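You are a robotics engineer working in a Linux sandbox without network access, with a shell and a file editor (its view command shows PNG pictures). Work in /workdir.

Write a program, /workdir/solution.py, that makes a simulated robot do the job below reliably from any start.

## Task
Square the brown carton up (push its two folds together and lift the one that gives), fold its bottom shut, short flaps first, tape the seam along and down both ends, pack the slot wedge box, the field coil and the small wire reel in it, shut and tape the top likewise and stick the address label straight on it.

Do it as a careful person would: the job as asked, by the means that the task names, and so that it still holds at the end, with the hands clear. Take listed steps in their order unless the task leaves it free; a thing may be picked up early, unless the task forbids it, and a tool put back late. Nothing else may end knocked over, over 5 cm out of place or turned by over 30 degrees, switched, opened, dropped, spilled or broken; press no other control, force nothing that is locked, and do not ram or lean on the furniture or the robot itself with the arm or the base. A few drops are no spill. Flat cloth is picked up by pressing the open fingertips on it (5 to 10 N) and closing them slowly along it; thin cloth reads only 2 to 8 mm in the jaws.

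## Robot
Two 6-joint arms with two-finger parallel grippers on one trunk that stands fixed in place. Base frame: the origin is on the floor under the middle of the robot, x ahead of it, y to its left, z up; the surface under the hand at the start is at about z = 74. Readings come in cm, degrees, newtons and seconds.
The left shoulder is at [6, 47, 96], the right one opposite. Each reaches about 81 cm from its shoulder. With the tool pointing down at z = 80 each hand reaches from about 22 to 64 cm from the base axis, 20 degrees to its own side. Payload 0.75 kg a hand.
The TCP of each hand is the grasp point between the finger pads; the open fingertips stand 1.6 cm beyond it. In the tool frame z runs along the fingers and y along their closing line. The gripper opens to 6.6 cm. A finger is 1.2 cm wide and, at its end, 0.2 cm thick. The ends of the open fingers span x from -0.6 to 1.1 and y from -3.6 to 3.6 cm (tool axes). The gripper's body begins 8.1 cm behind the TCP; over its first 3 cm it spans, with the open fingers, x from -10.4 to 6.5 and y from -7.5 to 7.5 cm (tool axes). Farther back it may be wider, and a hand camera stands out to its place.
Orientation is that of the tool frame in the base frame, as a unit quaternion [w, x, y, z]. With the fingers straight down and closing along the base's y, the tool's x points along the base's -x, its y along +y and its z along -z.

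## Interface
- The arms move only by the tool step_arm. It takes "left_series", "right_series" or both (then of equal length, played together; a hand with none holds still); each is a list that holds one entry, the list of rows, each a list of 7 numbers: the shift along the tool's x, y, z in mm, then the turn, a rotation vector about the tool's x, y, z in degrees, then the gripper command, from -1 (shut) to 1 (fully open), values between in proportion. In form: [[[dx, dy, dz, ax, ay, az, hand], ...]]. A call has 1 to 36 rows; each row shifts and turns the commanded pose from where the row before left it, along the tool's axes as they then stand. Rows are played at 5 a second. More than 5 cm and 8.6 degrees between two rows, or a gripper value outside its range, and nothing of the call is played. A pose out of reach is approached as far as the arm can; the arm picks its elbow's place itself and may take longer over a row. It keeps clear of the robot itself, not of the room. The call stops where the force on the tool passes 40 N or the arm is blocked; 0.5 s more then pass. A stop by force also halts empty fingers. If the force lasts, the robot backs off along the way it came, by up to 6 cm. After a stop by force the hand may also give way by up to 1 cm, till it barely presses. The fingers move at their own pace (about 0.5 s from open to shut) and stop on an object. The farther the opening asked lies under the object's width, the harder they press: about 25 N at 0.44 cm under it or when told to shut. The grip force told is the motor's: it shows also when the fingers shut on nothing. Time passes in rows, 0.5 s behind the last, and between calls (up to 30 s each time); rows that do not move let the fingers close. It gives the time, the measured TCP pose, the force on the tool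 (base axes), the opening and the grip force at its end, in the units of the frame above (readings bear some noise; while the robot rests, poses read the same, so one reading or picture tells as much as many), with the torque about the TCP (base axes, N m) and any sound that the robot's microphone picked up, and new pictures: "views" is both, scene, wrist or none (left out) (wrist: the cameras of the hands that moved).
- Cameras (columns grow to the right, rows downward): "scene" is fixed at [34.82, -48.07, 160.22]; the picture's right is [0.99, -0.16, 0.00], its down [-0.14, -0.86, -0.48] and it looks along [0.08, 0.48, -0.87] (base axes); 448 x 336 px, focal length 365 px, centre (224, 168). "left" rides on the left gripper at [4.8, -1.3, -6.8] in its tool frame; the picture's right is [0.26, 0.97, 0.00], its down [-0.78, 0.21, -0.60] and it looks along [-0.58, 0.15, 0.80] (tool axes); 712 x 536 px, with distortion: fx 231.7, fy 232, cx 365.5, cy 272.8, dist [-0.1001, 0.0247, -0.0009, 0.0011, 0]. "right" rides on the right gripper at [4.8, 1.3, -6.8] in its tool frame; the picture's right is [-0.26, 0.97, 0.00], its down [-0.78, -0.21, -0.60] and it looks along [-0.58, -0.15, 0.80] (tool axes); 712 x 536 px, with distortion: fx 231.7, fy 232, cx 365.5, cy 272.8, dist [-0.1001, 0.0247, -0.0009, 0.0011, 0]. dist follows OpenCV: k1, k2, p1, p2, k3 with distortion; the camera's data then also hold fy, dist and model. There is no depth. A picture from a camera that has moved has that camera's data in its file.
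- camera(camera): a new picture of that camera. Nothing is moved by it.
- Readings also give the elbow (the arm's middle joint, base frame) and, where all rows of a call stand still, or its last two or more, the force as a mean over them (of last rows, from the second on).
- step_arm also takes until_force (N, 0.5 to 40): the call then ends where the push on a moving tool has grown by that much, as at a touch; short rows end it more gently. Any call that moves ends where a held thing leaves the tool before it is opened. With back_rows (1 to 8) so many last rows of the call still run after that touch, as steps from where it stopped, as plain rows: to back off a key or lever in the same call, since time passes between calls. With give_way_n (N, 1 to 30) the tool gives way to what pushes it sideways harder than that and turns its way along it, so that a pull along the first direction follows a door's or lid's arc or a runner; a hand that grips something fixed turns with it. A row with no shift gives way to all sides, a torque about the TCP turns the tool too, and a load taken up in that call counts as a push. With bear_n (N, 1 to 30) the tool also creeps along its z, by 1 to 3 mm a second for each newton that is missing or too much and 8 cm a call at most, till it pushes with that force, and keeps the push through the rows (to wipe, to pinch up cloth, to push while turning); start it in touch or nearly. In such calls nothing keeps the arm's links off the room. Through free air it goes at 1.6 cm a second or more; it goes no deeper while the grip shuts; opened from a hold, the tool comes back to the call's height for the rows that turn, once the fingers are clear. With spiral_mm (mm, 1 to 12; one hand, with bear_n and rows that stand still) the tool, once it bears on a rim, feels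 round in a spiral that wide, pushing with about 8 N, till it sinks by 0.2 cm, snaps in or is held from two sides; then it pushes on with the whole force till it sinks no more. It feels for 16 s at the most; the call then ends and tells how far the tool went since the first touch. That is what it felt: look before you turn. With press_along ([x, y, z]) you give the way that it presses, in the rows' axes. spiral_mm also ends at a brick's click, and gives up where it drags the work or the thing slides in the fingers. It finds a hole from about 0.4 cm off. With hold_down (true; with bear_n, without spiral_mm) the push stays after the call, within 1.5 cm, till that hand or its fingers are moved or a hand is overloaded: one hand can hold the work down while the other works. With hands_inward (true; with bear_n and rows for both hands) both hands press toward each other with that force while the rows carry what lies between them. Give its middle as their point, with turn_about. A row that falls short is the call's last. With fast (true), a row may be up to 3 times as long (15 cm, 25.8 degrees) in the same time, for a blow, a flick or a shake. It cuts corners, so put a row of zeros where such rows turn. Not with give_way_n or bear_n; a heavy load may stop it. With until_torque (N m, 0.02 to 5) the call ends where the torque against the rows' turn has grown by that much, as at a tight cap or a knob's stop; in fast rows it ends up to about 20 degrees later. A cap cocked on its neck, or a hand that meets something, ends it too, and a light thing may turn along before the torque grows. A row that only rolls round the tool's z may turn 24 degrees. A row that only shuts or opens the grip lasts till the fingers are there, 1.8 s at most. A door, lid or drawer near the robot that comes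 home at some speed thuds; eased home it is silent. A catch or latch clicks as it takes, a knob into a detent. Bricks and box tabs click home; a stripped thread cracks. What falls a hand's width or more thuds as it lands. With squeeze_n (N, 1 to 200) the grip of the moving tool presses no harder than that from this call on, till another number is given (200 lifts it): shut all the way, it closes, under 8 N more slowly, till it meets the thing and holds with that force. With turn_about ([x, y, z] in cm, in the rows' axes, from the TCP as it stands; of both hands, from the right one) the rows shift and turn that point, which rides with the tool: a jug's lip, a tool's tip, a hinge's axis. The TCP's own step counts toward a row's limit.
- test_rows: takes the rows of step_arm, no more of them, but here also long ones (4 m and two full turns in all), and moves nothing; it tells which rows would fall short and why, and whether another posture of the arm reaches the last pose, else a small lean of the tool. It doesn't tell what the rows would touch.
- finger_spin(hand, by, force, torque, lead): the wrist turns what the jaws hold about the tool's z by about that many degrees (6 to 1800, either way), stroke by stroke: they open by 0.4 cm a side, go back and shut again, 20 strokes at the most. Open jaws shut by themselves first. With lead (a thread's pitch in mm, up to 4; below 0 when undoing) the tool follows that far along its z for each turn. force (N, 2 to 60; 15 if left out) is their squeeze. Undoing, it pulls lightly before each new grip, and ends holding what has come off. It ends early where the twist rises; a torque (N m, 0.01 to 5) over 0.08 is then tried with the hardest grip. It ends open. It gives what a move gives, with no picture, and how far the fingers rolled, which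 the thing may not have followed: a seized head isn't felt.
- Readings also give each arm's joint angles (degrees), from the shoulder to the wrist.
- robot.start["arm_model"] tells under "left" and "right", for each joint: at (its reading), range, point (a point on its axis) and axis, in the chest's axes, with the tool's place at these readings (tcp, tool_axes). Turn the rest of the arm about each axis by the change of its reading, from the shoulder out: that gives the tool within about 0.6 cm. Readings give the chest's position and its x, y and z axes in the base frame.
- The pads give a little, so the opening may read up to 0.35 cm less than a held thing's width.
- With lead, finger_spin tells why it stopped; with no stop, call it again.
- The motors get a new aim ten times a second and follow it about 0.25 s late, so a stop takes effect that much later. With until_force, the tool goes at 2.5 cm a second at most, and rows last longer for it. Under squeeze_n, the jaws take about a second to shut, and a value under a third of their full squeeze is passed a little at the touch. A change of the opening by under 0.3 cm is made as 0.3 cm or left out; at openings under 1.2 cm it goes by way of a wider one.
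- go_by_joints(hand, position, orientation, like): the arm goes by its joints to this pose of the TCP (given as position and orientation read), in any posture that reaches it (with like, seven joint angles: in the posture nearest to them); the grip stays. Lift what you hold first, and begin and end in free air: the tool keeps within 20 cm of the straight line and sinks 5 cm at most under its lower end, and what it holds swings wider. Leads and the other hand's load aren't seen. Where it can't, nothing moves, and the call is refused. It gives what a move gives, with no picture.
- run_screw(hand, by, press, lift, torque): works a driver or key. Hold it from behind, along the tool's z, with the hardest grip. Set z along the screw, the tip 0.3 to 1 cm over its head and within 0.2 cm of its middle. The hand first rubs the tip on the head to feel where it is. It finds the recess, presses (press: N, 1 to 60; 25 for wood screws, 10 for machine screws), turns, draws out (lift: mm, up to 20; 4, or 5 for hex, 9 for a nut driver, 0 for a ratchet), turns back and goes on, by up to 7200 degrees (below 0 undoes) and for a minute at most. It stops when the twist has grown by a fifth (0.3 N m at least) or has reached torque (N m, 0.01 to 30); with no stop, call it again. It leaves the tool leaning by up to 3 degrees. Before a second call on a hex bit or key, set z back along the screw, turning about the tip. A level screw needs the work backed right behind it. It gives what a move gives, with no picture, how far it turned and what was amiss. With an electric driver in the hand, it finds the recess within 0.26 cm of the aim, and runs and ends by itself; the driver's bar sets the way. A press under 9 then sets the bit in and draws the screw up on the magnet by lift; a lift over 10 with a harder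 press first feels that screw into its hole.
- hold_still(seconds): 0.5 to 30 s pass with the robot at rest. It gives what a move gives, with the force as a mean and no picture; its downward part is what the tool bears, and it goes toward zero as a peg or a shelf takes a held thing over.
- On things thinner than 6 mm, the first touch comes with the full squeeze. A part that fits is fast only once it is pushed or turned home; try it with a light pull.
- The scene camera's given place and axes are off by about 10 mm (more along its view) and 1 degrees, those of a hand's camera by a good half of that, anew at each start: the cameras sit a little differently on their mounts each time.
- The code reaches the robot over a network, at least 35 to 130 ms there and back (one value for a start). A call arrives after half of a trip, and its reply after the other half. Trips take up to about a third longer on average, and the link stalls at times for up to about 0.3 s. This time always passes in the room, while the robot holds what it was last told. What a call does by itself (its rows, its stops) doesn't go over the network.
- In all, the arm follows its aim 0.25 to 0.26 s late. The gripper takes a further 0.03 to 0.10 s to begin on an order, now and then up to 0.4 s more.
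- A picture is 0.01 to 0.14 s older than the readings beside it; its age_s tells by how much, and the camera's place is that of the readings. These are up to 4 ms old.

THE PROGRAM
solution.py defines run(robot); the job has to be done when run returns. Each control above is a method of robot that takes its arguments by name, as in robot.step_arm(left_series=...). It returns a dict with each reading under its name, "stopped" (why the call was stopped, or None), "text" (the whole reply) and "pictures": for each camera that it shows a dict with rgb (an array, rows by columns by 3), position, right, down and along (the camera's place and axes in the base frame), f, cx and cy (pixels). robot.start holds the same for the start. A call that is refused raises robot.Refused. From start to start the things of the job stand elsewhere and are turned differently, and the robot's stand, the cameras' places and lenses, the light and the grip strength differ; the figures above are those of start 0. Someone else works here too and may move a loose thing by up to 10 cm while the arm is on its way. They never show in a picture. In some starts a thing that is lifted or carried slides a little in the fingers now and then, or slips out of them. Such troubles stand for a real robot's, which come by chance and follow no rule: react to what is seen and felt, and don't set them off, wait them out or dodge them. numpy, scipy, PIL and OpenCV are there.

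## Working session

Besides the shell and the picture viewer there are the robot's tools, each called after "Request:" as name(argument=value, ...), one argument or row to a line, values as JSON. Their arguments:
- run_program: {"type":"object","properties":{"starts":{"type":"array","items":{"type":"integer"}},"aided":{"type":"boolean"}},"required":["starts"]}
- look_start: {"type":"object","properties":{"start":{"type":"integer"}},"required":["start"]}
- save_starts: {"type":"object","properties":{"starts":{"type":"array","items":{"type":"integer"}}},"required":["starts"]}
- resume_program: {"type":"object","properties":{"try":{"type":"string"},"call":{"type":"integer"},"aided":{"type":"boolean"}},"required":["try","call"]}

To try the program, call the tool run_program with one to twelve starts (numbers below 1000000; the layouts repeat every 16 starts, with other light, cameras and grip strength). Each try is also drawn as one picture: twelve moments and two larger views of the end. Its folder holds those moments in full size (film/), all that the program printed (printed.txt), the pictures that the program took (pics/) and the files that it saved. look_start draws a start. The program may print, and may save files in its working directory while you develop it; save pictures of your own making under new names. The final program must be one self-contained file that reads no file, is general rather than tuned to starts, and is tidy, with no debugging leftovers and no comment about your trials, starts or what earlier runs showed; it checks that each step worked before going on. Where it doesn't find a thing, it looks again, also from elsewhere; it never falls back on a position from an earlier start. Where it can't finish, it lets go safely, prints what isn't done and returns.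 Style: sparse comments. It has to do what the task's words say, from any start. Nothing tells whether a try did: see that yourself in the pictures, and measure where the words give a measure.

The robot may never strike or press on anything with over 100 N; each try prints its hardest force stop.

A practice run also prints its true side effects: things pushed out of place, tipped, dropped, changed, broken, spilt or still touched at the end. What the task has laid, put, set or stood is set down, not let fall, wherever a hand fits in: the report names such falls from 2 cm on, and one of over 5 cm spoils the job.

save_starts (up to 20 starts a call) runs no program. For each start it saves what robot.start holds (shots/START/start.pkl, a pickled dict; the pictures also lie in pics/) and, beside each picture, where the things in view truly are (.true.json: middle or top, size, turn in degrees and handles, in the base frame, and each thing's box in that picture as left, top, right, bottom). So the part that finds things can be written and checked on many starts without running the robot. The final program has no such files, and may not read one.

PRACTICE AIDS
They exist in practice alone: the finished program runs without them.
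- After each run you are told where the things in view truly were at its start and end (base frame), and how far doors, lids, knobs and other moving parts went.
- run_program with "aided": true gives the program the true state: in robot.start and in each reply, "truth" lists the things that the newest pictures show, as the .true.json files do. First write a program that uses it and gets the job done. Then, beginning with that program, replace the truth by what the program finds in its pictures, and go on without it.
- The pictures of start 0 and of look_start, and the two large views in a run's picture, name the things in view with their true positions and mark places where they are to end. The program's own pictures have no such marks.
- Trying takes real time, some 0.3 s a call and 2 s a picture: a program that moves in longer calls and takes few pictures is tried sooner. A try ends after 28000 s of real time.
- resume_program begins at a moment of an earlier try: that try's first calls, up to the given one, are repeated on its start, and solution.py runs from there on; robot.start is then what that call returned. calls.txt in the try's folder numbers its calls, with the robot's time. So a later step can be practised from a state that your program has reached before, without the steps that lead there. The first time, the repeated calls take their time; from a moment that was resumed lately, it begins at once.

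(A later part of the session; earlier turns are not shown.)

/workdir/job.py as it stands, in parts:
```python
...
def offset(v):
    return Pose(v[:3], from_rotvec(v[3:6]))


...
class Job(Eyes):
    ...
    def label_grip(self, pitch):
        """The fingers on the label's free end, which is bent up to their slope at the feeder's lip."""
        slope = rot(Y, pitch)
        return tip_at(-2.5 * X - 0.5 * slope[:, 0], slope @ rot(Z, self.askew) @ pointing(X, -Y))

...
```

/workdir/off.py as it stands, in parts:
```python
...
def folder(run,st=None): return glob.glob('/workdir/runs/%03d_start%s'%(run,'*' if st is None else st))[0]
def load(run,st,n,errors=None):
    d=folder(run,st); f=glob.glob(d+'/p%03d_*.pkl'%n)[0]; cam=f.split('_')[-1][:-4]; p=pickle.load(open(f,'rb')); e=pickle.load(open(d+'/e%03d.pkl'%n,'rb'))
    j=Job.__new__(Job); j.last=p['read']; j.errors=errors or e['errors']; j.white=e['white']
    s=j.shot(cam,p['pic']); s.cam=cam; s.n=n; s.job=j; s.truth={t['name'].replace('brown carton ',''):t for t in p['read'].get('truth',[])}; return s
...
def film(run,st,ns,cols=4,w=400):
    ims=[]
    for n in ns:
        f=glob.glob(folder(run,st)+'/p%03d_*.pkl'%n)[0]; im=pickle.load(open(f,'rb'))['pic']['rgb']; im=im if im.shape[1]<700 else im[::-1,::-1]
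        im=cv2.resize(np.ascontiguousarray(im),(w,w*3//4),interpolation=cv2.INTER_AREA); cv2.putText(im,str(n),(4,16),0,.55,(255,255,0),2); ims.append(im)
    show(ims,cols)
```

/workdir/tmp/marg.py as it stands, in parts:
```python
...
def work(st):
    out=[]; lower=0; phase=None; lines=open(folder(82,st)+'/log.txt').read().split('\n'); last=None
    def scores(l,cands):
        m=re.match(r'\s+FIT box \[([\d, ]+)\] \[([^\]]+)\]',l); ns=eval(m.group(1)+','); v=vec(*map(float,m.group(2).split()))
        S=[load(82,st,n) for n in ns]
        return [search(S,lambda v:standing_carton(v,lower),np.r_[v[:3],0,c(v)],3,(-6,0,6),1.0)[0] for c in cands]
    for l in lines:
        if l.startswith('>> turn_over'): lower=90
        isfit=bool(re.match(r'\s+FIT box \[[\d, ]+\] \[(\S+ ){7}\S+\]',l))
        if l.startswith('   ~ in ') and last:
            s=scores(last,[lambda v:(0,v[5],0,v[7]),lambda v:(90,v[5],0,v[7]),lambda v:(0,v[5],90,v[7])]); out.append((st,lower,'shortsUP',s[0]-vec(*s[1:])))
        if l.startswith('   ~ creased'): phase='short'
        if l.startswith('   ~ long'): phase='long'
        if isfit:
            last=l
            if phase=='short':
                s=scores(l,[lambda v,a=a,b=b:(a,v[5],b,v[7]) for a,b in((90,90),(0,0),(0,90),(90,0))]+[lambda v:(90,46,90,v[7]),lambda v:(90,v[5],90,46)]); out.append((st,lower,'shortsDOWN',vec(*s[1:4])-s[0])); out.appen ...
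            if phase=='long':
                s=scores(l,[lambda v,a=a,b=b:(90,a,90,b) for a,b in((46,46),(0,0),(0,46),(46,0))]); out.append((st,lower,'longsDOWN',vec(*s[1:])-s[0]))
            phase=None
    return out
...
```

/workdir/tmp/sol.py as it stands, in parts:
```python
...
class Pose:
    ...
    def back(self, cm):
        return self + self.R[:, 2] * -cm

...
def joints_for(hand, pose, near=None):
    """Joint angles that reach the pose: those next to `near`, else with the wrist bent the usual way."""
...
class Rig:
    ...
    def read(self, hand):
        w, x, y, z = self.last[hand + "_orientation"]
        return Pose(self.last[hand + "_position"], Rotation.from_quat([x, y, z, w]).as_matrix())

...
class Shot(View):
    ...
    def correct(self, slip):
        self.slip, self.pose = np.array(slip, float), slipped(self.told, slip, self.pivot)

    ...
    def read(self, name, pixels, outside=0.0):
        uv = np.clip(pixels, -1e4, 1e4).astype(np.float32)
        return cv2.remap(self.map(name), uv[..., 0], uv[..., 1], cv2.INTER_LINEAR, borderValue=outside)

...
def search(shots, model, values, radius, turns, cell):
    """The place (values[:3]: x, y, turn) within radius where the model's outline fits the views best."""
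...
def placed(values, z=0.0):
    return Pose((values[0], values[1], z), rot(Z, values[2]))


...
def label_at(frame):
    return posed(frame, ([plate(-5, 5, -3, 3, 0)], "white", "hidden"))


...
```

View /workdir/tmp/a.png

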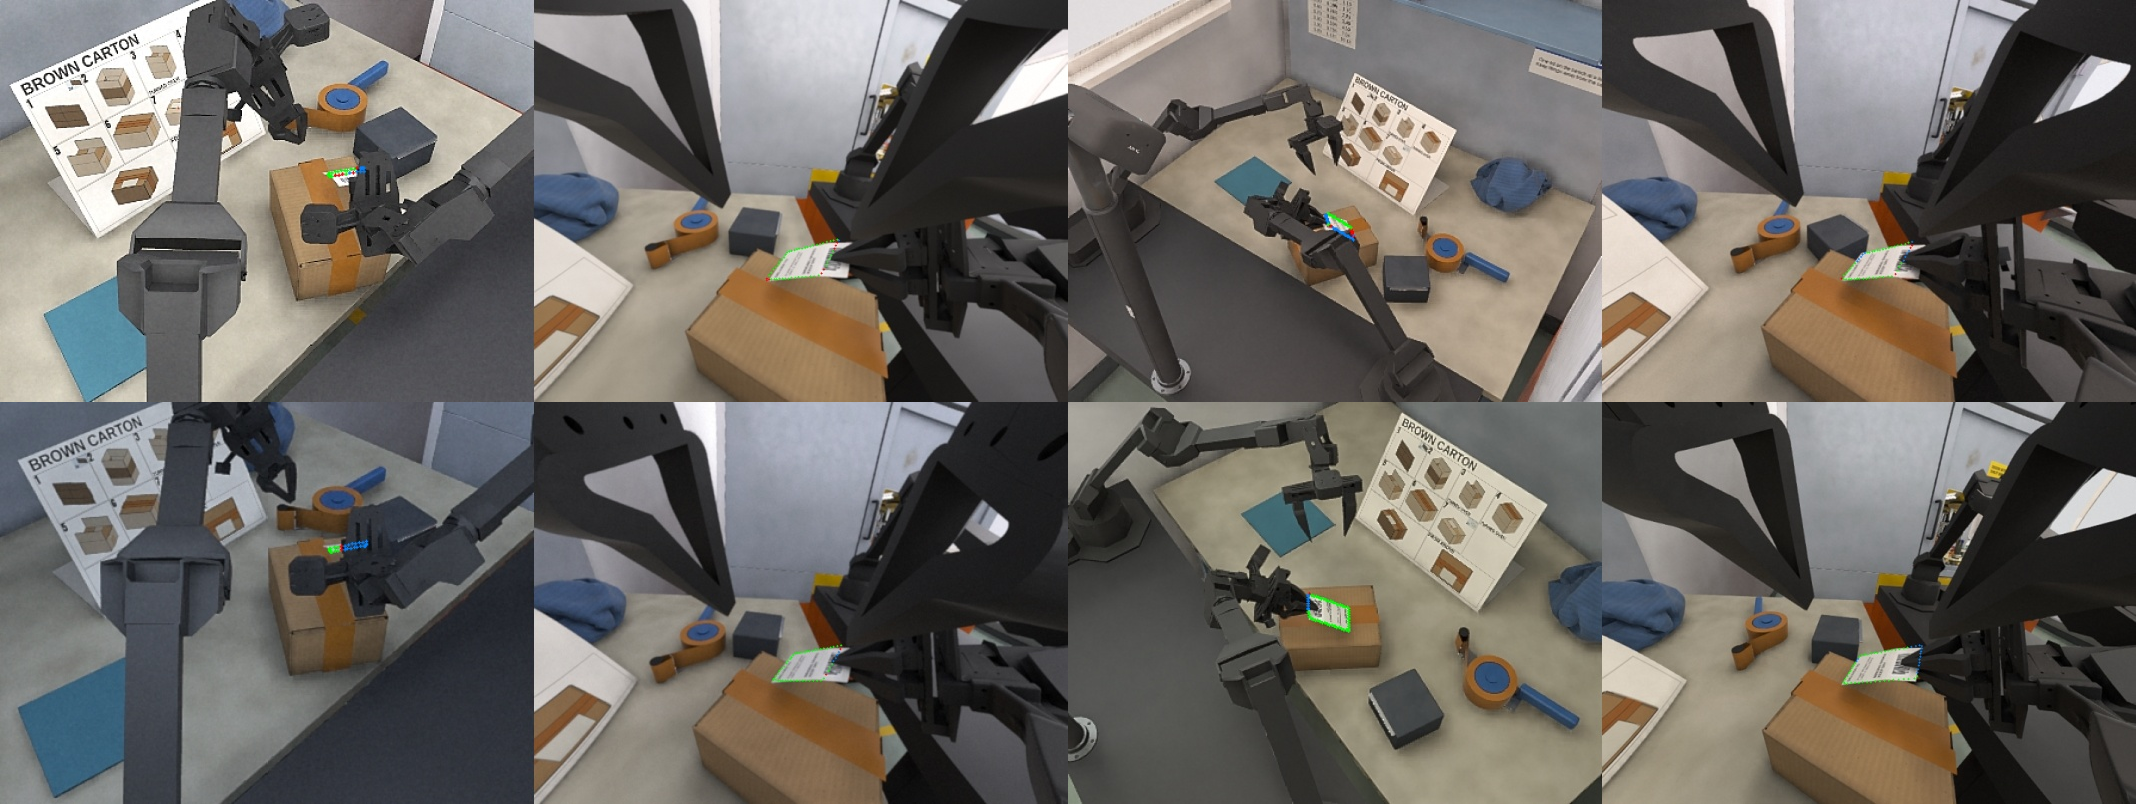

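```bash
cd /workdir && cat vis.py | sed -n 1,205p
```

```text
from core import *
from copy import copy
from itertools import product

TABLE, LABEL_HEIGHT = 74.0, 81.5


def ramp(v, lo, hi):
    return np.clip((v - lo) / (hi - lo), 0, 1).astype(np.float32)


def tones(rgb):
    """Per pixel: warmth (red over blue), greenness and lightness, all logarithmic."""
    L = np.log(cv2.GaussianBlur(rgb.astype(np.float32), (0, 0), 0.7) + 6)
    return np.dstack([L[..., 0] - L[..., 2], L[..., 1] - (L[..., 0] + L[..., 2]) / 2, L.mean(2)])


def table_tone(view, tone, usual):
    """The table's tone in a view; once that camera's usual one is known, only its lightness is taken anew."""
    grid = np.stack(np.meshgrid(np.arange(24, 60, 0.5), np.arange(-55, 55, 0.5), [TABLE]), -1)[:, :, 0]
    s = view.sample(grid, tone)
    if usual is None:
        bare = s[(np.abs(grid[..., 1]) >= 19) & (s[..., 2] > 0)]
        bare = bare[bare[:, 2] > np.percentile(bare[:, 2], 90) - 0.45]
        usual = np.median(bare, 0)
        for spread in (0.1, 0.05, 0.05):
            usual = np.median(bare[np.linalg.norm(bare[:, :2] - usual[:2], axis=1) < spread], 0)
    s = s[(s[..., 2] > usual[2] - 0.7) & (np.linalg.norm(s[..., :2] - usual[:2], axis=-1) < 0.04)]
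    return vec(*usual[:2], np.median(s[:, 2])) if len(s) > 150 else usual


COLOURS = {
    "card": lambda w, g, l: ramp(w, 0.12, 0.28) * ramp(g, -0.16, -0.1),
    "orange": lambda w, g, l: ramp(w, 0.2, 0.5) * ramp(g, -0.16, -0.1),
    "blue": lambda w, g, l: ramp(-w, 0.3, 0.5) * ramp(-g, -0.1, -0.05),
    "teal": lambda w, g, l: ramp(-w, 0.2, 0.5) * ramp(g, 0.02, 0.08) * ramp(-g, -0.3, -0.2),
    "green": lambda w, g, l: ramp(g, 0.17, 0.3),
    "cream": lambda w, g, l: ramp(w + 0.3 * l, 0.02, 0.11) * ramp(l, -0.2, -0.05) * ramp(-w, -0.35, -0.25),
    "white": lambda w, g, l: ramp(l - 1.5 * w, 0.08, 0.28) * ramp(w, -0.35, -0.22),
    "slate": lambda w, g, l: ramp(-l, 0.3, 0.6) * ramp(-w, -0.05, 0.05) * ramp(w, -0.55, -0.4),
    "dark": lambda w, g, l: ramp(-l, 0.55, 1.05),
    "coal": lambda w, g, l: ramp(-l, 0.45, 0.85) * ramp(w, -0.55, -0.38) * ramp(-w, -0.4, -0.2),
    "warm": lambda w, g, l: w,
    "none": lambda w, g, l: np.zeros_like(l),
    "hidden": lambda w, g, l: (((l < -0.75) & (w < 0.17) & (w > -0.4))
                               | ((l < -0.35) & (w < -0.07) & (w > -0.25))).astype(np.float32),
}


class Shot(View):
    """A view whose colours are taken against the table's and whose place a fit may correct."""

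    def __init__(self, pic, white, effect, play, pivot=None):
        super().__init__(pic)
        self.told, self.maps, self.effect, self.play = self.pose, {}, effect, play
        self.pivot = self.pose.p if pivot is None else pivot
        tone = tones(self.rgb)
        self.white = table_tone(self, tone, white)
        self.tone = tone - self.white
        self.correct(np.zeros(6))

    def correct(self, slip):
        self.slip, self.pose = np.array(slip, float), slipped(self.told, slip, self.pivot)

    def map(self, name):
        if name not in self.maps:
            self.maps[name] = COLOURS[name](*np.moveaxis(self.tone, 2, 0))
        return self.maps[name]

    def read(self, name, pixels, outside=0.0):
        uv = np.clip(pixels, -1e4, 1e4).astype(np.float32)
        return cv2.remap(self.map(name), uv[..., 0], uv[..., 1], cv2.INTER_LINEAR, borderValue=outside)

    def tape_sign(self, top, place):
        """How much warmer in tone the middle of the seam is at that place than the card on both sides."""
        flat = place[2] == 0
        if (self.pose.p - top @ place) @ (Z if flat else top.R[:, 0] * np.sign(place[0])) < 2:
            return 0.0
        tones = []
        for across in ((-1.4, -0.8, 0.8, 1.4), (-5.5, -4.5, 4.5, 5.5)):
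            points = [[place + n * Y + d * (X if flat else Z) for n in across] for d in (-0.3, 0, 0.3)]
            uv = self.project(top @ points)
            card = self.read("card", uv) > 0.5
            tones.append(np.median(self.read("warm", uv)[card]) if card.sum() > 4 else np.nan)
        return float(np.nan_to_num(tones[0] - tones[1]))


class Outline:
    """Points along the border that some faces of one colour have in a view."""

    def __init__(self, shot, faces, step):
        corners = np.concatenate(faces)
        a = np.arange(len(corners))
        starts = np.cumsum([0] + [len(f) for f in faces])
        b = np.concatenate([np.roll(a[i:j], -1) for i, j in zip(starts, starts[1:])])
        lengths = np.linalg.norm(corners[a] - corners[b], axis=1)
        count = np.ceil(lengths / step + 1e-6).astype(int)
        self.a, self.b = np.repeat(a, count), np.repeat(b, count)
        self.t = np.concatenate([(np.arange(n) + 0.5) / n for n in count])[:, None]
        rim = shot.project(self.points(faces, self.t - 0.5 / np.repeat(count, count)[:, None]))
        mask = np.zeros(shot.rgb.shape[:2], np.uint8)
        for i, j in zip(starts, starts[1:]):
            ring = rim[(self.a >= i) & (self.a < j)]
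            cv2.fillPoly(mask, [np.int32(np.clip(ring, -3000, 3000) * 8)], 255, shift=3)
        points = self.points(faces)
        uv = shot.project(points)
        along = shot.project(self.points(faces, self.t + 0.01)) - uv
        normal = along[:, ::-1] * (1, -1) / (np.linalg.norm(along, axis=1, keepdims=True) + 1e-9)
        probe = np.float32(np.clip(uv[:, None] + normal[:, None] * vec(-2.5, 2.5)[:, None], -1e4, 1e4))
        one, other = cv2.remap(mask, probe[..., 0], probe[..., 1], cv2.INTER_NEAREST).T > 0
        depth = (shot.pose.inv() @ points)[:, 2]
        keep = (one != other) & (depth > 2) & np.all((uv > 5) & (uv < vec(*mask.shape[::-1]) - 6), 1)
        self.normal = (normal * np.where(one, 1, -1)[:, None])[keep]
        self.a, self.b, self.t, self.uv = self.a[keep], self.b[keep], self.t[keep], uv[keep]
        self.share = np.repeat(lengths / count / step, count)[keep]
        self.scale = shot.K[0, 0] / np.linalg.norm(points[keep] - shot.pose.p, axis=1)

    def points(self, faces, t=None):
        corners, t = np.concatenate(faces), self.t if t is None else t
        return corners[self.a] * (1 - t) + corners[self.b] * t

    def match(self, shot, colour, reach, hidden):
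        """Pixels from each point to the colour's edge, whether one was found, and whether it could be seen."""
        w, most = 3, int(min(60, reach * self.scale.max())) + 2
        line = self.uv[:, None] + self.normal[:, None] * np.arange(-most - w + 0.5, most + w + 3)[:, None]
        total = np.pad(np.cumsum(shot.read(colour, line), 1), ((0, 0), (1, 0)))
        blind = np.pad(np.cumsum(shot.read(hidden, line, 1.0), 1), ((0, 0), (1, 0)))
        at = np.arange(w, 2 * most + w + 1)
        off = (at - most - w) / (reach * self.scale[:, None] + 2)
        step = (2 * total[:, at] - total[:, at - w] - total[:, at + w]) / w
        step[(blind[:, at + w + 3] - blind[:, at] > 2.5) | (np.abs(off) > 1)] = 0
        rows, best = np.arange(len(line)), np.argmax(step - 0.3 * off ** 2, 1)
        shift = best - most - w + total[rows, best + 2 * w] - total[rows, best]
        found = step[rows, best] > 0.5
        return shift, found, found | (blind[:, most + 2 * w + 3] - blind[:, most] < 2.5)


def search(shots, model, values, radius, turns, cell):
    """The place (values[:3]: x, y, turn) within radius where the model's outline fits the views best."""
    grid = np.stack(np.meshgrid(*[np.arange(-int(radius / cell), radius / cell + 0.01) * cell] * 2, [0]), -1).reshape(-1, 3)
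    best = (-np.inf, values)
    for turn in turns:
        tried = values + np.eye(len(values))[2] * turn
        score = -0.02 * np.linalg.norm(grid, axis=1) ** 2 / radius - 0.005 * abs(turn)
        for shot, (faces, colour, hidden) in product(shots, model(tried)):
            line = Outline(shot, faces, 2 * cell)
            if len(line.t):
                uv = shot.project(line.points(faces) + grid[:, None])
                gap = line.normal * (0.8 * cell * line.scale[:, None] + 1)
                clear = 1 - np.maximum(shot.read(hidden, uv - gap, 1.0), shot.read(hidden, uv + gap, 1.0))
                edge = shot.read(colour, uv - gap) - shot.read(colour, uv + gap)
                score = score + (clear * (edge - 0.2)) @ line.share
        if score.max() > best[0]:
            best = (score.max(), tried + np.pad(grid[score.argmax(), :2], (0, len(values) - 2)))
    return best


def align(shot, model, values):
    """Shift a view whose place is still doubtful so that the model lies on what it shows."""
    seen = search([shot], model, values, 6, range(-8, 9, 4), 0.7)[1]
    pose = placed(values) @ placed(seen).inv() @ shot.pose
    Q = pose.R @ shot.told.R.T
    shot.correct(np.r_[pose.p - shot.pivot - Q @ (shot.told.p - shot.pivot), rotvec(Q)])


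def refine(shots, model, values, expected, doubt, slips, spread, reach):
    """Fit the model's values and the views' slips to the edges, both drawn toward what is expected of them."""
    values, free = np.array(values, float), np.flatnonzero(doubt)
    prior = block_diag(np.diag(np.array(doubt, float)[free] ** -2), np.linalg.inv(spread))
    for reach in np.geomspace(reach, 0.45, 4 + int(2 * reach)):
        parts = model(values)
        nudged = [model(values + 0.05 * np.eye(len(values))[i]) for i in free]
        rows, misses, grades = [np.zeros((0, len(prior)))], [np.zeros(0)], []
        for k, shot in enumerate(shots):
            good = visible = 0
            for j, (faces, colour, hidden) in enumerate(parts):
                line = Outline(shot, faces, 0.6)
                if not len(line.t):
                    continue
                shift, found, seen = line.match(shot, colour, reach, hidden)
                across = lambda points: ((shot.project(points) - line.uv) * line.normal).sum(1) / 0.05
                J, points, slip = np.zeros((len(shift), len(prior))), line.points(faces), shot.slip
                for i, other in enumerate(nudged):
                    J[:, i] = across(line.points(other[j][0]))
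                for i in range(6):
                    shot.correct(slip + 0.05 * np.eye(6)[i])
                    J[:, len(free) + 6 * k + i] = across(points)
                shot.correct(slip)
                noise = 0.25 * line.scale + 1.2
                rows.append((J / noise[:, None])[found])
                misses.append((shift / noise)[found])
                good, visible = good + (found & (np.abs(shift) < 1.3 * noise)).sum(), visible + seen.sum()
            grades.append((good, visible))
        J, miss, step = np.vstack(rows), np.concatenate(misses), np.zeros(len(prior))
        pull = np.concatenate([(expected - values)[free], slips - np.concatenate([s.slip for s in shots])])
        for soft in (4 * reach, 2 * reach, 1.3 * reach, 1.3 * reach):
            trust = 1 / (1 + ((miss - J @ step) / soft) ** 2)
            known = J.T @ (J * trust[:, None]) + prior
            step = np.linalg.solve(known, J.T @ (miss * trust) + prior @ pull)
        values[free] += step[:len(free)]
        for k, shot in enumerate(shots):
            shot.correct(shot.slip + step[len(free) + 6 * k:][:6])
    return values, np.array(grades), np.linalg.inv(known)[len(free):, len(free):]
```

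```bash
cd /workdir && sed -n 266,401p vis.py
```

```text
def flat_carton(v):
    """Its x runs from the right fold to the left one."""
    panels = ((18, -3, 0.1, 0.1, 12.7), (-3, -18, 0.1, 0.7, 12.35), (18, 3, 0.7, 1.25, 12.35), (3, -18, 1.25, 1.25, 12.7))
    return [([placed(v, TABLE) @ [[a, -w, low], [a, w, low], [b, w, high], [b, -w, high]]
              for a, b, low, high, w in panels], "card", "hidden")]


def lying_carton(v, lower=0):
    """Values: the middle and turn of the wall it lies on, and the skew. The end toward the robot is open."""
    frame = placed(v, TABLE + 0.35) @ Pose(7.5 * vec(sin(v[3]), 0, cos(v[3])), rot(X, -90))
    return [([frame @ f for f in tube(-v[3], [0] * 4, [lower] * 4)], "card", "hidden")]


def standing_carton(v, lower=0):
    """Values: x, y, turn, skew and the four upper flaps."""
    frame = placed(v, TABLE + HIGH + (0.15 if lower else FLAP + 0.05))
    return [([frame @ f for f in tube(v[3], v[4:8], [lower] * 4)], "card", "hidden")]


def disc(x, y, z, radius):
    a = np.radians(np.arange(0, 360, 20))
    return np.column_stack([x + radius * np.cos(a), y + radius * np.sin(a), np.full(len(a), z)])


def drum(x, y, low, high, radius):
    a, b = disc(x, y, low, radius), disc(x, y, high, radius)
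    return [a, b] + [np.array([a[i - 1], a[i], b[i], b[i - 1]]) for i in range(len(a))]


def plate(x0, x1, y0, y1, z):
    return np.array([[x0, y0, z], [x1, y0, z], [x1, y1, z], [x0, y1, z]])


def posed(frame, *parts):
    return [([frame @ f for f in faces], colour, hidden) for faces, colour, hidden in parts]


def board(v):
    return posed(placed(v, TABLE), ([plate(-8.7, 8.7, -9.15, 9.15, 0.5)], "teal", "hidden"))


def feeder(v):
    """About the middle of its label, x from the label's free end toward the feeder's back."""
    return posed(placed(v, LABEL_HEIGHT), ([plate(-5, 5, -3, 3, 0)], "white", "none"),
                 (cuboid((-2, -6, -7.5), (9.2, 6, -0.1)), "slate", "white"))


def gun_at(frame):
    """Its x runs toward the nose, its z along the roll's axle."""
    return posed(frame, (drum(3.55, 0.88, -2.3, 2.2, 5.4), "orange", "hidden"),
                 ([disc(3.55, 0.88, 2.3, 3.6)], "blue", "hidden"),
                 (cuboid((-15, -2.62, -1.35), (-2.6, -0.72, 1.35)), "blue", "hidden"))


def lying_gun(v):
    return gun_at(placed(v, TABLE + 2.9))


def wedge_box(v, floor):
    """The last value tells whether it stands on its narrow side."""
    half, high = (1.5, 4.2) if v[3] else (2.1, 3.0)
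    return posed(placed(v, floor + high), ([plate(-4.25, 4.25, -half, -0.45 * half, 0)], "green", "hidden"),
                 ([plate(-4.25, 4.25, -0.45 * half, half, 0)], "white", "hidden"))


def coil(v, floor):
    top = disc(0, 0, 0, 0.9) @ rot(Z, 10)
    return posed(placed(v, floor + 3.2), ([top + np.sign(top.round(3)) * (1.7, 1.2, 0)], "cream", "hidden"))


def reel(v, floor):
    return posed(placed(v, floor + 3.8), ([disc(0, 0, 0, 2.6)], "coal", "none"),
                 ([plate(-1.4, 1.4, -0.5, 0.5, 0)], "white", "none"))


def label_at(frame):
    return posed(frame, ([plate(-5, 5, -3, 3, 0)], "white", "hidden"))


# ---------------------------------------------------------------- looking

class Eyes(Rig):
    def __init__(self, robot):
        super().__init__(robot)
        self.white = {}

    def shot(self, camera, pic=None):
        pic = pic or self.robot.camera(camera=camera)["pictures"][camera]
        if camera == "scene":
            shot = Shot(pic, self.white.get(camera), np.eye(6, 42), np.full(6, 0.02))
        else:
            hand = self.read(camera)
            effect = self.errors.on_camera(camera, hand, vec(*pic["position"]))
            shot = Shot(pic, self.white.get(camera), effect + self.errors.on_tool(camera, self.joints(camera)),
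                        vec(0.15, 0.15, 0.15, 0.35, 0.35, 0.35), hand.p)
        self.white.setdefault(camera, shot.white)
        shot.correct(shot.effect @ self.errors.mean)
        return shot

    def shots(self, *cameras):
        return [self.shot(c) for c in cameras]

    def learn_mount(self, hand, shot):
        """Where the open fingers show tells how the camera sits on the hand."""
        view = copy(shot)
        view.effect, view.play = self.errors.on_camera(hand, self.read(hand), shot.told.p), np.full(6, 0.12)
        view.correct(view.effect @ self.errors.mean)
        fit = Fit(self.errors, [view], fingers(self.read(hand), self.width(hand)), np.zeros(1), [0], reach=1.5)
        if fit.grade > 0.6 and fit.surprise < 20:
            fit.keep()

    def match(self, shots, model, guesses, doubt, radius, turns, cell, lead=0):
        """The fit from the best of the guesses; the first one has a lead over the others."""
        for shot in shots:
            shot.correct(shot.effect @ self.errors.mean)
        rough = [s for s in shots if np.trace(s.effect @ self.errors.spread @ s.effect.T) > 12]
        found = [search([s for s in shots if s not in rough] or shots, model, guess, radius, turns, cell)
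                 for guess in np.atleast_2d(np.array(guesses, float))]
        values = found[np.argmax([score + lead * (i == 0) for i, (score, _) in enumerate(found)])][1]
        for shot in rough:
            align(shot, model, values)
        fit = Fit(self.errors, shots, model, values, doubt, reach=2.5 * cell)
        self.report(fit, model)
        return fit

    def find(self, shots, *how):
        """The model's values as the shots show them, or None."""
        fit = self.match(shots, *how)
        if (fit.grade < 0.6 and fit.clearest < 0.68) or fit.count < 15:
            return None
        return fit.keep() if fit.grade > 0.75 and fit.surprise < 8 + 7 * len(shots) else fit.values

    def report(self, fit, model):
        pass
```

```bash
cd /workdir && cat > tmp/lab.py <<'EOF'
from off import *
import re
def case(st):
    log=open(folder(87,st)+'/log.txt').read()
    if '>> label2' not in log: return None
    L=log[log.index('>> label2'):]
    m=re.search(r'peeled.*?FIT box \[(\d+), (\d+)\] \[([^\]]*)\]',L,re.S); n1,n2=int(m[1]),int(m[2]); v=np.array(m[3].split(),float)
    fin=float(re.search(r'~ done.*yaw (-?\d+)',L)[1])
    f=[np.array(x.split(),float) for x in re.findall(r'FIT feeder \[[^\]]*\] \[([^\]]*)\]',L)][-1]
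    S=[load(87,st,n1),load(87,st,n2)]
    j=S[1].job; j.load={h:None for h in HANDS}; j.feeder=f
    grip=lambda: placed(j.feeder, LABEL_HEIGHT) @ j.label_grip(51)
    for j.askew in range(0,-30,-2):
        q=np.array([joints_for("right", pose) for pose in (grip().back(2) + 5 * Z, grip().back(2), grip().back(-1))])
        if q[:, 4].min() > 15 and -148 < q[:, 3].min() < 0: break
    return S,j,v,fin
for st in (52,53,55,57,59,61,62,64,65,66,67):
    S,j,v,fin=case(st)
    hanging = j.at("right") @ j.label_grip(-9).inv()
    model=lambda v: label_at(hanging @ offset(v))
    print(st,'askew',j.askew,'fit',v,'true yaw %.0f'%(v[5]+fin))
    for name,shots,doubt in (('both tight',S,(1,1.5,.4,3,3,15)),('left tight',S[1:],(1,1.5,.4,3,3,15)),('left loose',S[1:],(1,1.5,1,8,10,15))):
        out=[]
        for along, turn in product((-0.6, 0.3, 1.2), (0, -12)):
            for s in shots: s.correct(s.effect @ j.errors.mean)
            fit=Fit(j.errors, shots, model, vec(along, 3*sin(turn),0,0,0,turn), doubt, np.zeros(6), 2.5)
            out.append(fit)
        b=max(out,key=lambda f:f.grade)
        print('    ',name,f1(b.values),b.grades.tolist(),' all yaw',[int(round(f.values[5])) for f in out],[int(f.count) for f in out])
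EOF
python3 - < tmp/lab.py
```

```text
52 askew 0 fit [-0.3  0.2 -0.1 -0.8  0.5 -1.1] true yaw -0
     both tight [-0.3 0.2 -0.1 -0.6 0.4 -1.1] [[46, 47], [41, 41]]  all yaw [-1, -1, -1, -1, -1, -1] [87, 87, 87, 87, 87, 87]
     left tight [-0.3 0.1 -0.0 -0.7 0.5 -1.7] [[41, 41]]  all yaw [-2, -2, -2, -2, -2, -1] [41, 41, 41, 41, 41, 40]
     left loose [-0.2 0.0 -0.1 -1.1 0.5 -1.7] [[41, 41]]  all yaw [-1, -10, -1, -2, -1, -2] [41, 42, 41, 41, 40, 41]
53 askew 0 fit [  1.2  -0.1   0.1  -2.   10.  -11.5] true yaw 4
     both tight [-0.2 -0.3 -0.2 -1.9 -0.1 -1.6] [[25, 28], [42, 43]]  all yaw [-3, -2, -3, -1, -3, -3] [65, 67, 65, 66, 70, 65]
     left tight [-0.3 -0.0 -0.0 -1.7 0.3 -0.8] [[43, 47]]  all yaw [0, -1, 0, 0, 0, -1] [43, 43, 43, 43, 43, 43]
     left loose [1.1 -0.1 -0.1 -2.3 10.8 -12.4] [[48, 54]]  all yaw [-13, -12, -12, -13, -12, -13] [47, 48, 48, 48, 48, 47]
55 askew 0 fit [-0.4  0.2  0.2 -1.1  0.2 -2.1] true yaw -0
     both tight [-0.4 0.2 0.2 -0.9 0.1 -2.0] [[44, 47], [41, 41]]  all yaw [-2, -2, -2, -2, -2, -2] [85, 85, 85, 85, 85, 85]
     left tight [-0.2 -0.1 0.0 -0.9 -0.4 -2.0] [[41, 41]]  all yaw [-2, -2, -2, -2, -2, -2] [41, 41, 41, 41, 41, 41]
     left loose [-0.2 -0.1 0.0 -1.3 -0.6 -1.9] [[41, 41]]  all yaw [-9, -2, -2, -2, -2, -13] [43, 41, 41, 41, 41, 45]
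57 askew -12 fit [  0.7   0.3  -0.   -0.3  10.1 -12. ] true yaw 4
     both tight [-0.7 0.5 0.1 -0.1 1.2 -3.0] [[20, 27], [38, 38]]  all yaw [-3, -2, -3, -2, -3, -3] [58, 57, 58, 57, 58, 57]
     left tight [-0.2 0.1 -0.1 -0.8 1.5 -3.8] [[37, 38]]  all yaw [-4, -4, -4, -4, -4, -4] [37, 37, 37, 37, 37, 37]
     left loose [0.7 0.1 -0.2 -0.8 10.2 -12.4] [[40, 44]]  all yaw [-12, -12, -12, -12, -12, -12] [40, 40, 40, 40, 40, 40]
59 askew 0 fit [  1.3  -0.8  -0.5  -3.2   8.5 -13.4] true yaw 5
     both tight [-0.3 0.1 -0.2 -1.1 -1.3 -1.3] [[14, 18], [43, 44]]  all yaw [-1, -1, -1, -1, -1, -1] [57, 57, 57, 57, 57, 57]
     left tight [-0.4 0.2 -0.0 -0.9 -1.2 -1.4] [[43, 44]]  all yaw [-1, -1, -1, -1, -1, -1] [42, 42, 43, 42, 42, 42]
     left loose [-0.3 -0.0 -0.2 -1.5 -2.2 -0.7] [[43, 44]]  all yaw [-1, -1, -1, -1, -1, -1] [44, 43, 44, 43, 44, 43]
61 askew 0 fit [-0.3 -0.4 -0.  -2.4 -0.3 -3.3] true yaw 1
     both tight [-0.3 -0.3 -0.0 -1.7 -0.3 -3.3] [[27, 27], [36, 37]]  all yaw [-3, -3, -3, -3, -3, -3] [63, 63, 63, 63, 63, 63]
     left tight [-0.4 -0.2 0.1 -1.6 -0.4 -2.8] [[37, 38]]  all yaw [-3, -3, -3, -3, -3, -3] [37, 37, 37, 37, 37, 37]
     left loose [-0.3 -0.3 -0.0 -2.4 -0.8 -2.4] [[37, 38]]  all yaw [-2, -2, -2, -2, -12, -2] [37, 37, 37, 37, 39, 37]
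62 askew 0 fit [-0.4  0.1 -0.2 -1.7 -0.4 -2.4] true yaw -0
     both tight [-0.4 0.1 -0.2 -1.3 -0.1 -2.8] [[26, 27], [44, 44]]  all yaw [-3, -3, -3, -3, -3, -3] [70, 70, 70, 70, 70, 70]
     left tight [-0.5 0.2 -0.1 -1.0 -0.4 -2.1] [[44, 44]]  all yaw [-2, -2, -2, -2, -2, -2] [44, 44, 44, 44, 44, 44]
     left loose [-0.4 0.0 -0.2 -1.7 -0.8 -1.4] [[44, 46]]  all yaw [-8, -10, -10, -1, -10, -2] [44, 47, 47, 44, 45, 43]
64 askew 0 fit [-0.5  0.2  0.  -1.3 -0.8 -0.5] true yaw 0
     both tight [-0.5 0.2 0.0 -1.0 -0.6 -0.6] [[47, 50], [43, 43]]  all yaw [-1, -1, -1, -1, -1, -1] [90, 90, 90, 90, 90, 90]
     left tight [-0.3 0.1 -0.0 -1.1 -0.0 -1.7] [[43, 43]]  all yaw [-1, -1, -2, -1, -1, -1] [43, 43, 43, 43, 43, 43]
     left loose [1.1 -0.1 -0.2 -2.4 10.2 -10.7] [[45, 54]]  all yaw [-11, -11, -11, -11, -11, -11] [45, 45, 45, 45, 45, 45]
65 askew 0 fit [-0.1 -0.2 -0.2 -1.4  0.5 -1.4] true yaw 1
     both tight [-0.1 -0.1 -0.1 -1.1 0.5 -1.2] [[34, 37], [43, 43]]  all yaw [-1, -1, -1, -1, -1, -1] [77, 77, 77, 77, 77, 77]
     left tight [-0.1 0.0 -0.0 -1.2 0.4 -1.3] [[43, 43]]  all yaw [-1, -1, -1, -1, -1, -1] [43, 43, 43, 43, 43, 43]
     left loose [-0.1 -0.0 -0.0 -1.6 0.5 -1.4] [[44, 44]]  all yaw [-1, -1, -11, -1, -10, -1] [44, 44, 47, 44, 46, 44]
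66 askew -18 fit [-0.3  0.3  0.  -0.8 -0.6 -0.6] true yaw 0
     both tight [-0.3 0.3 0.0 -0.6 -0.6 -0.6] [[46, 47], [42, 43]]  all yaw [-1, -1, -1, -1, -1, -1] [88, 88, 88, 88, 88, 88]
     left tight [-0.2 0.2 -0.0 -1.0 -0.5 -1.0] [[42, 43]]  all yaw [0, -1, 0, -3, -3, 0] [45, 42, 45, 44, 45, 45]
     left loose [1.3 -0.1 -0.1 -2.5 10.7 -11.0] [[48, 55]]  all yaw [-12, -12, -12, -11, -12, -11] [47, 46, 46, 48, 46, 48]
67 askew 0 fit [-0.6  0.2  0.  -0.5  2.1 -2. ] true yaw 0
     both tight [-0.6 0.2 0.0 -0.5 1.1 -1.9] [[15, 18], [41, 42]]  all yaw [-1, -2, -1, -2, -2, -1] [55, 56, 55, 56, 56, 55]
     left tight [-0.5 0.0 -0.1 -0.7 0.4 -1.1] [[41, 42]]  all yaw [-1, -1, -1, -1, -1, -1] [40, 40, 40, 40, 40, 41]
     left loose [0.9 -0.2 -0.3 -1.8 10.6 -10.5] [[46, 54]]  all yaw [-10, -10, -10, -10, -10, -13] [43, 43, 46, 42, 43, 45]
```

```bash
cd /workdir && awk '/>> pack2/{f=1} f' runs/087_start54/log.txt | sed -n 18,48p | cut -c1-200; python3 - <<'EOF'
from off import *
film(87,54,[211,217,218,222,227,235,236,239,243,251,267,271],4,500)
EOF
```

```text
#209 mv t=296.4 | L[41.5 32.8 87.3] F[1 -1 4] w6.6
   FIT box [210, 211] [41.6 33.7 -99.6 0.0] grade 0.99 [[74, 76], [62, 62]] surprise 1 TRUE slot wedg [41.9 33.3] -100
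#212 mv t=297.8 | L[41.7 33.2 81.3] F[2 -0 4] w6.6
#213 mv t=299.1 | L[43.2 33.0 78.4] F[-2 -0 9] w6.6
#214 mv t=300.5 | L[42.3 33.3 77.3] F[-2 1 2] w3.4
#215 mv t=302.7 | L[41.5 32.9 96.3] F[1 -1 -8] w3.2
#216 mv t=305.6 | L[31.7 -7.4 96.2] F[-13 18 -4] w3.1
   FIT box [217, 218] [35.7 -5.4 146.1 -4.5 -0.6 -15.2 -2.1 -16.7] grade 0.93 [[242, 251], [209, 234]] surprise 1 TRUE [36.0 -5.3 146.8] batf=-16 frtf=-16.2 
#219 mv t=306.9 | L[32.5 -7.1 91.4] F[7 -9 2] w2.9
#220 mv t=307.6 | L[32.1 -7.3 92.2] F[-0 -0 -6] w2.9
#221 mv t=310.2 | L[32.0 -7.5 78.3] F[1 -2 8] w2.9
   ~ release #222 batf=-15.8 frtf=-16.3 | carton [38.1 -0.3 79.1] yaw -35 tilt 81 lag [0.2 0.5 -1.2] [-0.1 -0.0 -0.0] GOODS slot  [1.1 3.1 6.5]/93 field [10.8 -45.5 2.1]/0 small [6.5 -36.6 2.4]/0
#223 mv t=311.7 | L[32.0 -7.2 77.6] F[2 -2 2] w3.8
#224 mv t=313.6 | L[32.0 -7.4 97.1] F[-11 17 -4] w3.8
#225 mv t=319.0 | L[51.2 37.0 97.7] F[-9 2 -1] w3.8
#226 mv t=322.1 | L[51.2 37.1 87.5] F[1 0 4] w6.6
   FIT box [227, 228] [51.3 37.0 -99.8 0.0] grade 1.00 [[38, 38], [37, 37]] surprise 1 TRUE field coi [51.5 36.6] -100
#229 mv t=323.4 | L[51.4 37.7 81.3] F[-7 -0 2] w6.6
#230 mv t=324.2 | L[52.0 37.8 81.7] F[-11 0 3] w6.6
#231 mv t=325.6 | L[51.7 37.8 77.6] F[2 1 4] w6.6
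#232 mv t=327.0 | L[51.6 37.9 77.5] F[-6 1 4] w4.2
#233 mv t=329.4 | L[51.9 37.5 97.0] F[4 0 -8] w4.2
#234 mv t=334.7 | L[36.0 -10.0 97.2] F[-13 19 -6] w4.2
   FIT box [235, 236] [34.0 -5.6 143.1 -4.3 -0.0 -15.3 -1.6 -15.5] grade 0.91 [[221, 232], [182, 212]] surprise 0 TRUE [34.2 -5.6 144.2] batf=-15.8 frtf=-16.1 
#237 mv t=336.2 | L[34.8 -10.2 92.7] F[-13 21 -4] w4.2
#238 mv t=339.0 | L[35.8 -10.2 79.0] F[-9 15 10] w4.2
   ~ release #239 batf=-15.8 frtf=-16.1 ritf=-6.7 | carton [38.5 0.8 79.2] yaw -36 tilt 90 lag [-1.1 0.3 -1.6] [-0.1 -0.1 0.0] GOODS slot  [1.2 2.8 4.0]/90 field [-4.0 3.4 3.6]/6 small [6.6 -35.4 2.4]
#240 mv t=341.2 | L[34.5 -10.2 95.4] F[-3 3 -6] w4.2
#241 mv t=344.2 | L[34.6 -10.1 96.9] F[1 -1 -8] w4.2
   FIT box [242, 243] [33.6 -5.3 142.8 -4.4 0.3 -15.2 -3.4 -15.8] grade 0.91 [[199, 210], [180, 207]] surprise 0 TRUE [33.8 -5.3 143.6] batf=-15.8 frtf=-16.1 
#244 mv t=345.5 | L[33.7 -10.4 93.1] F[-1 2 2] w4.2
```

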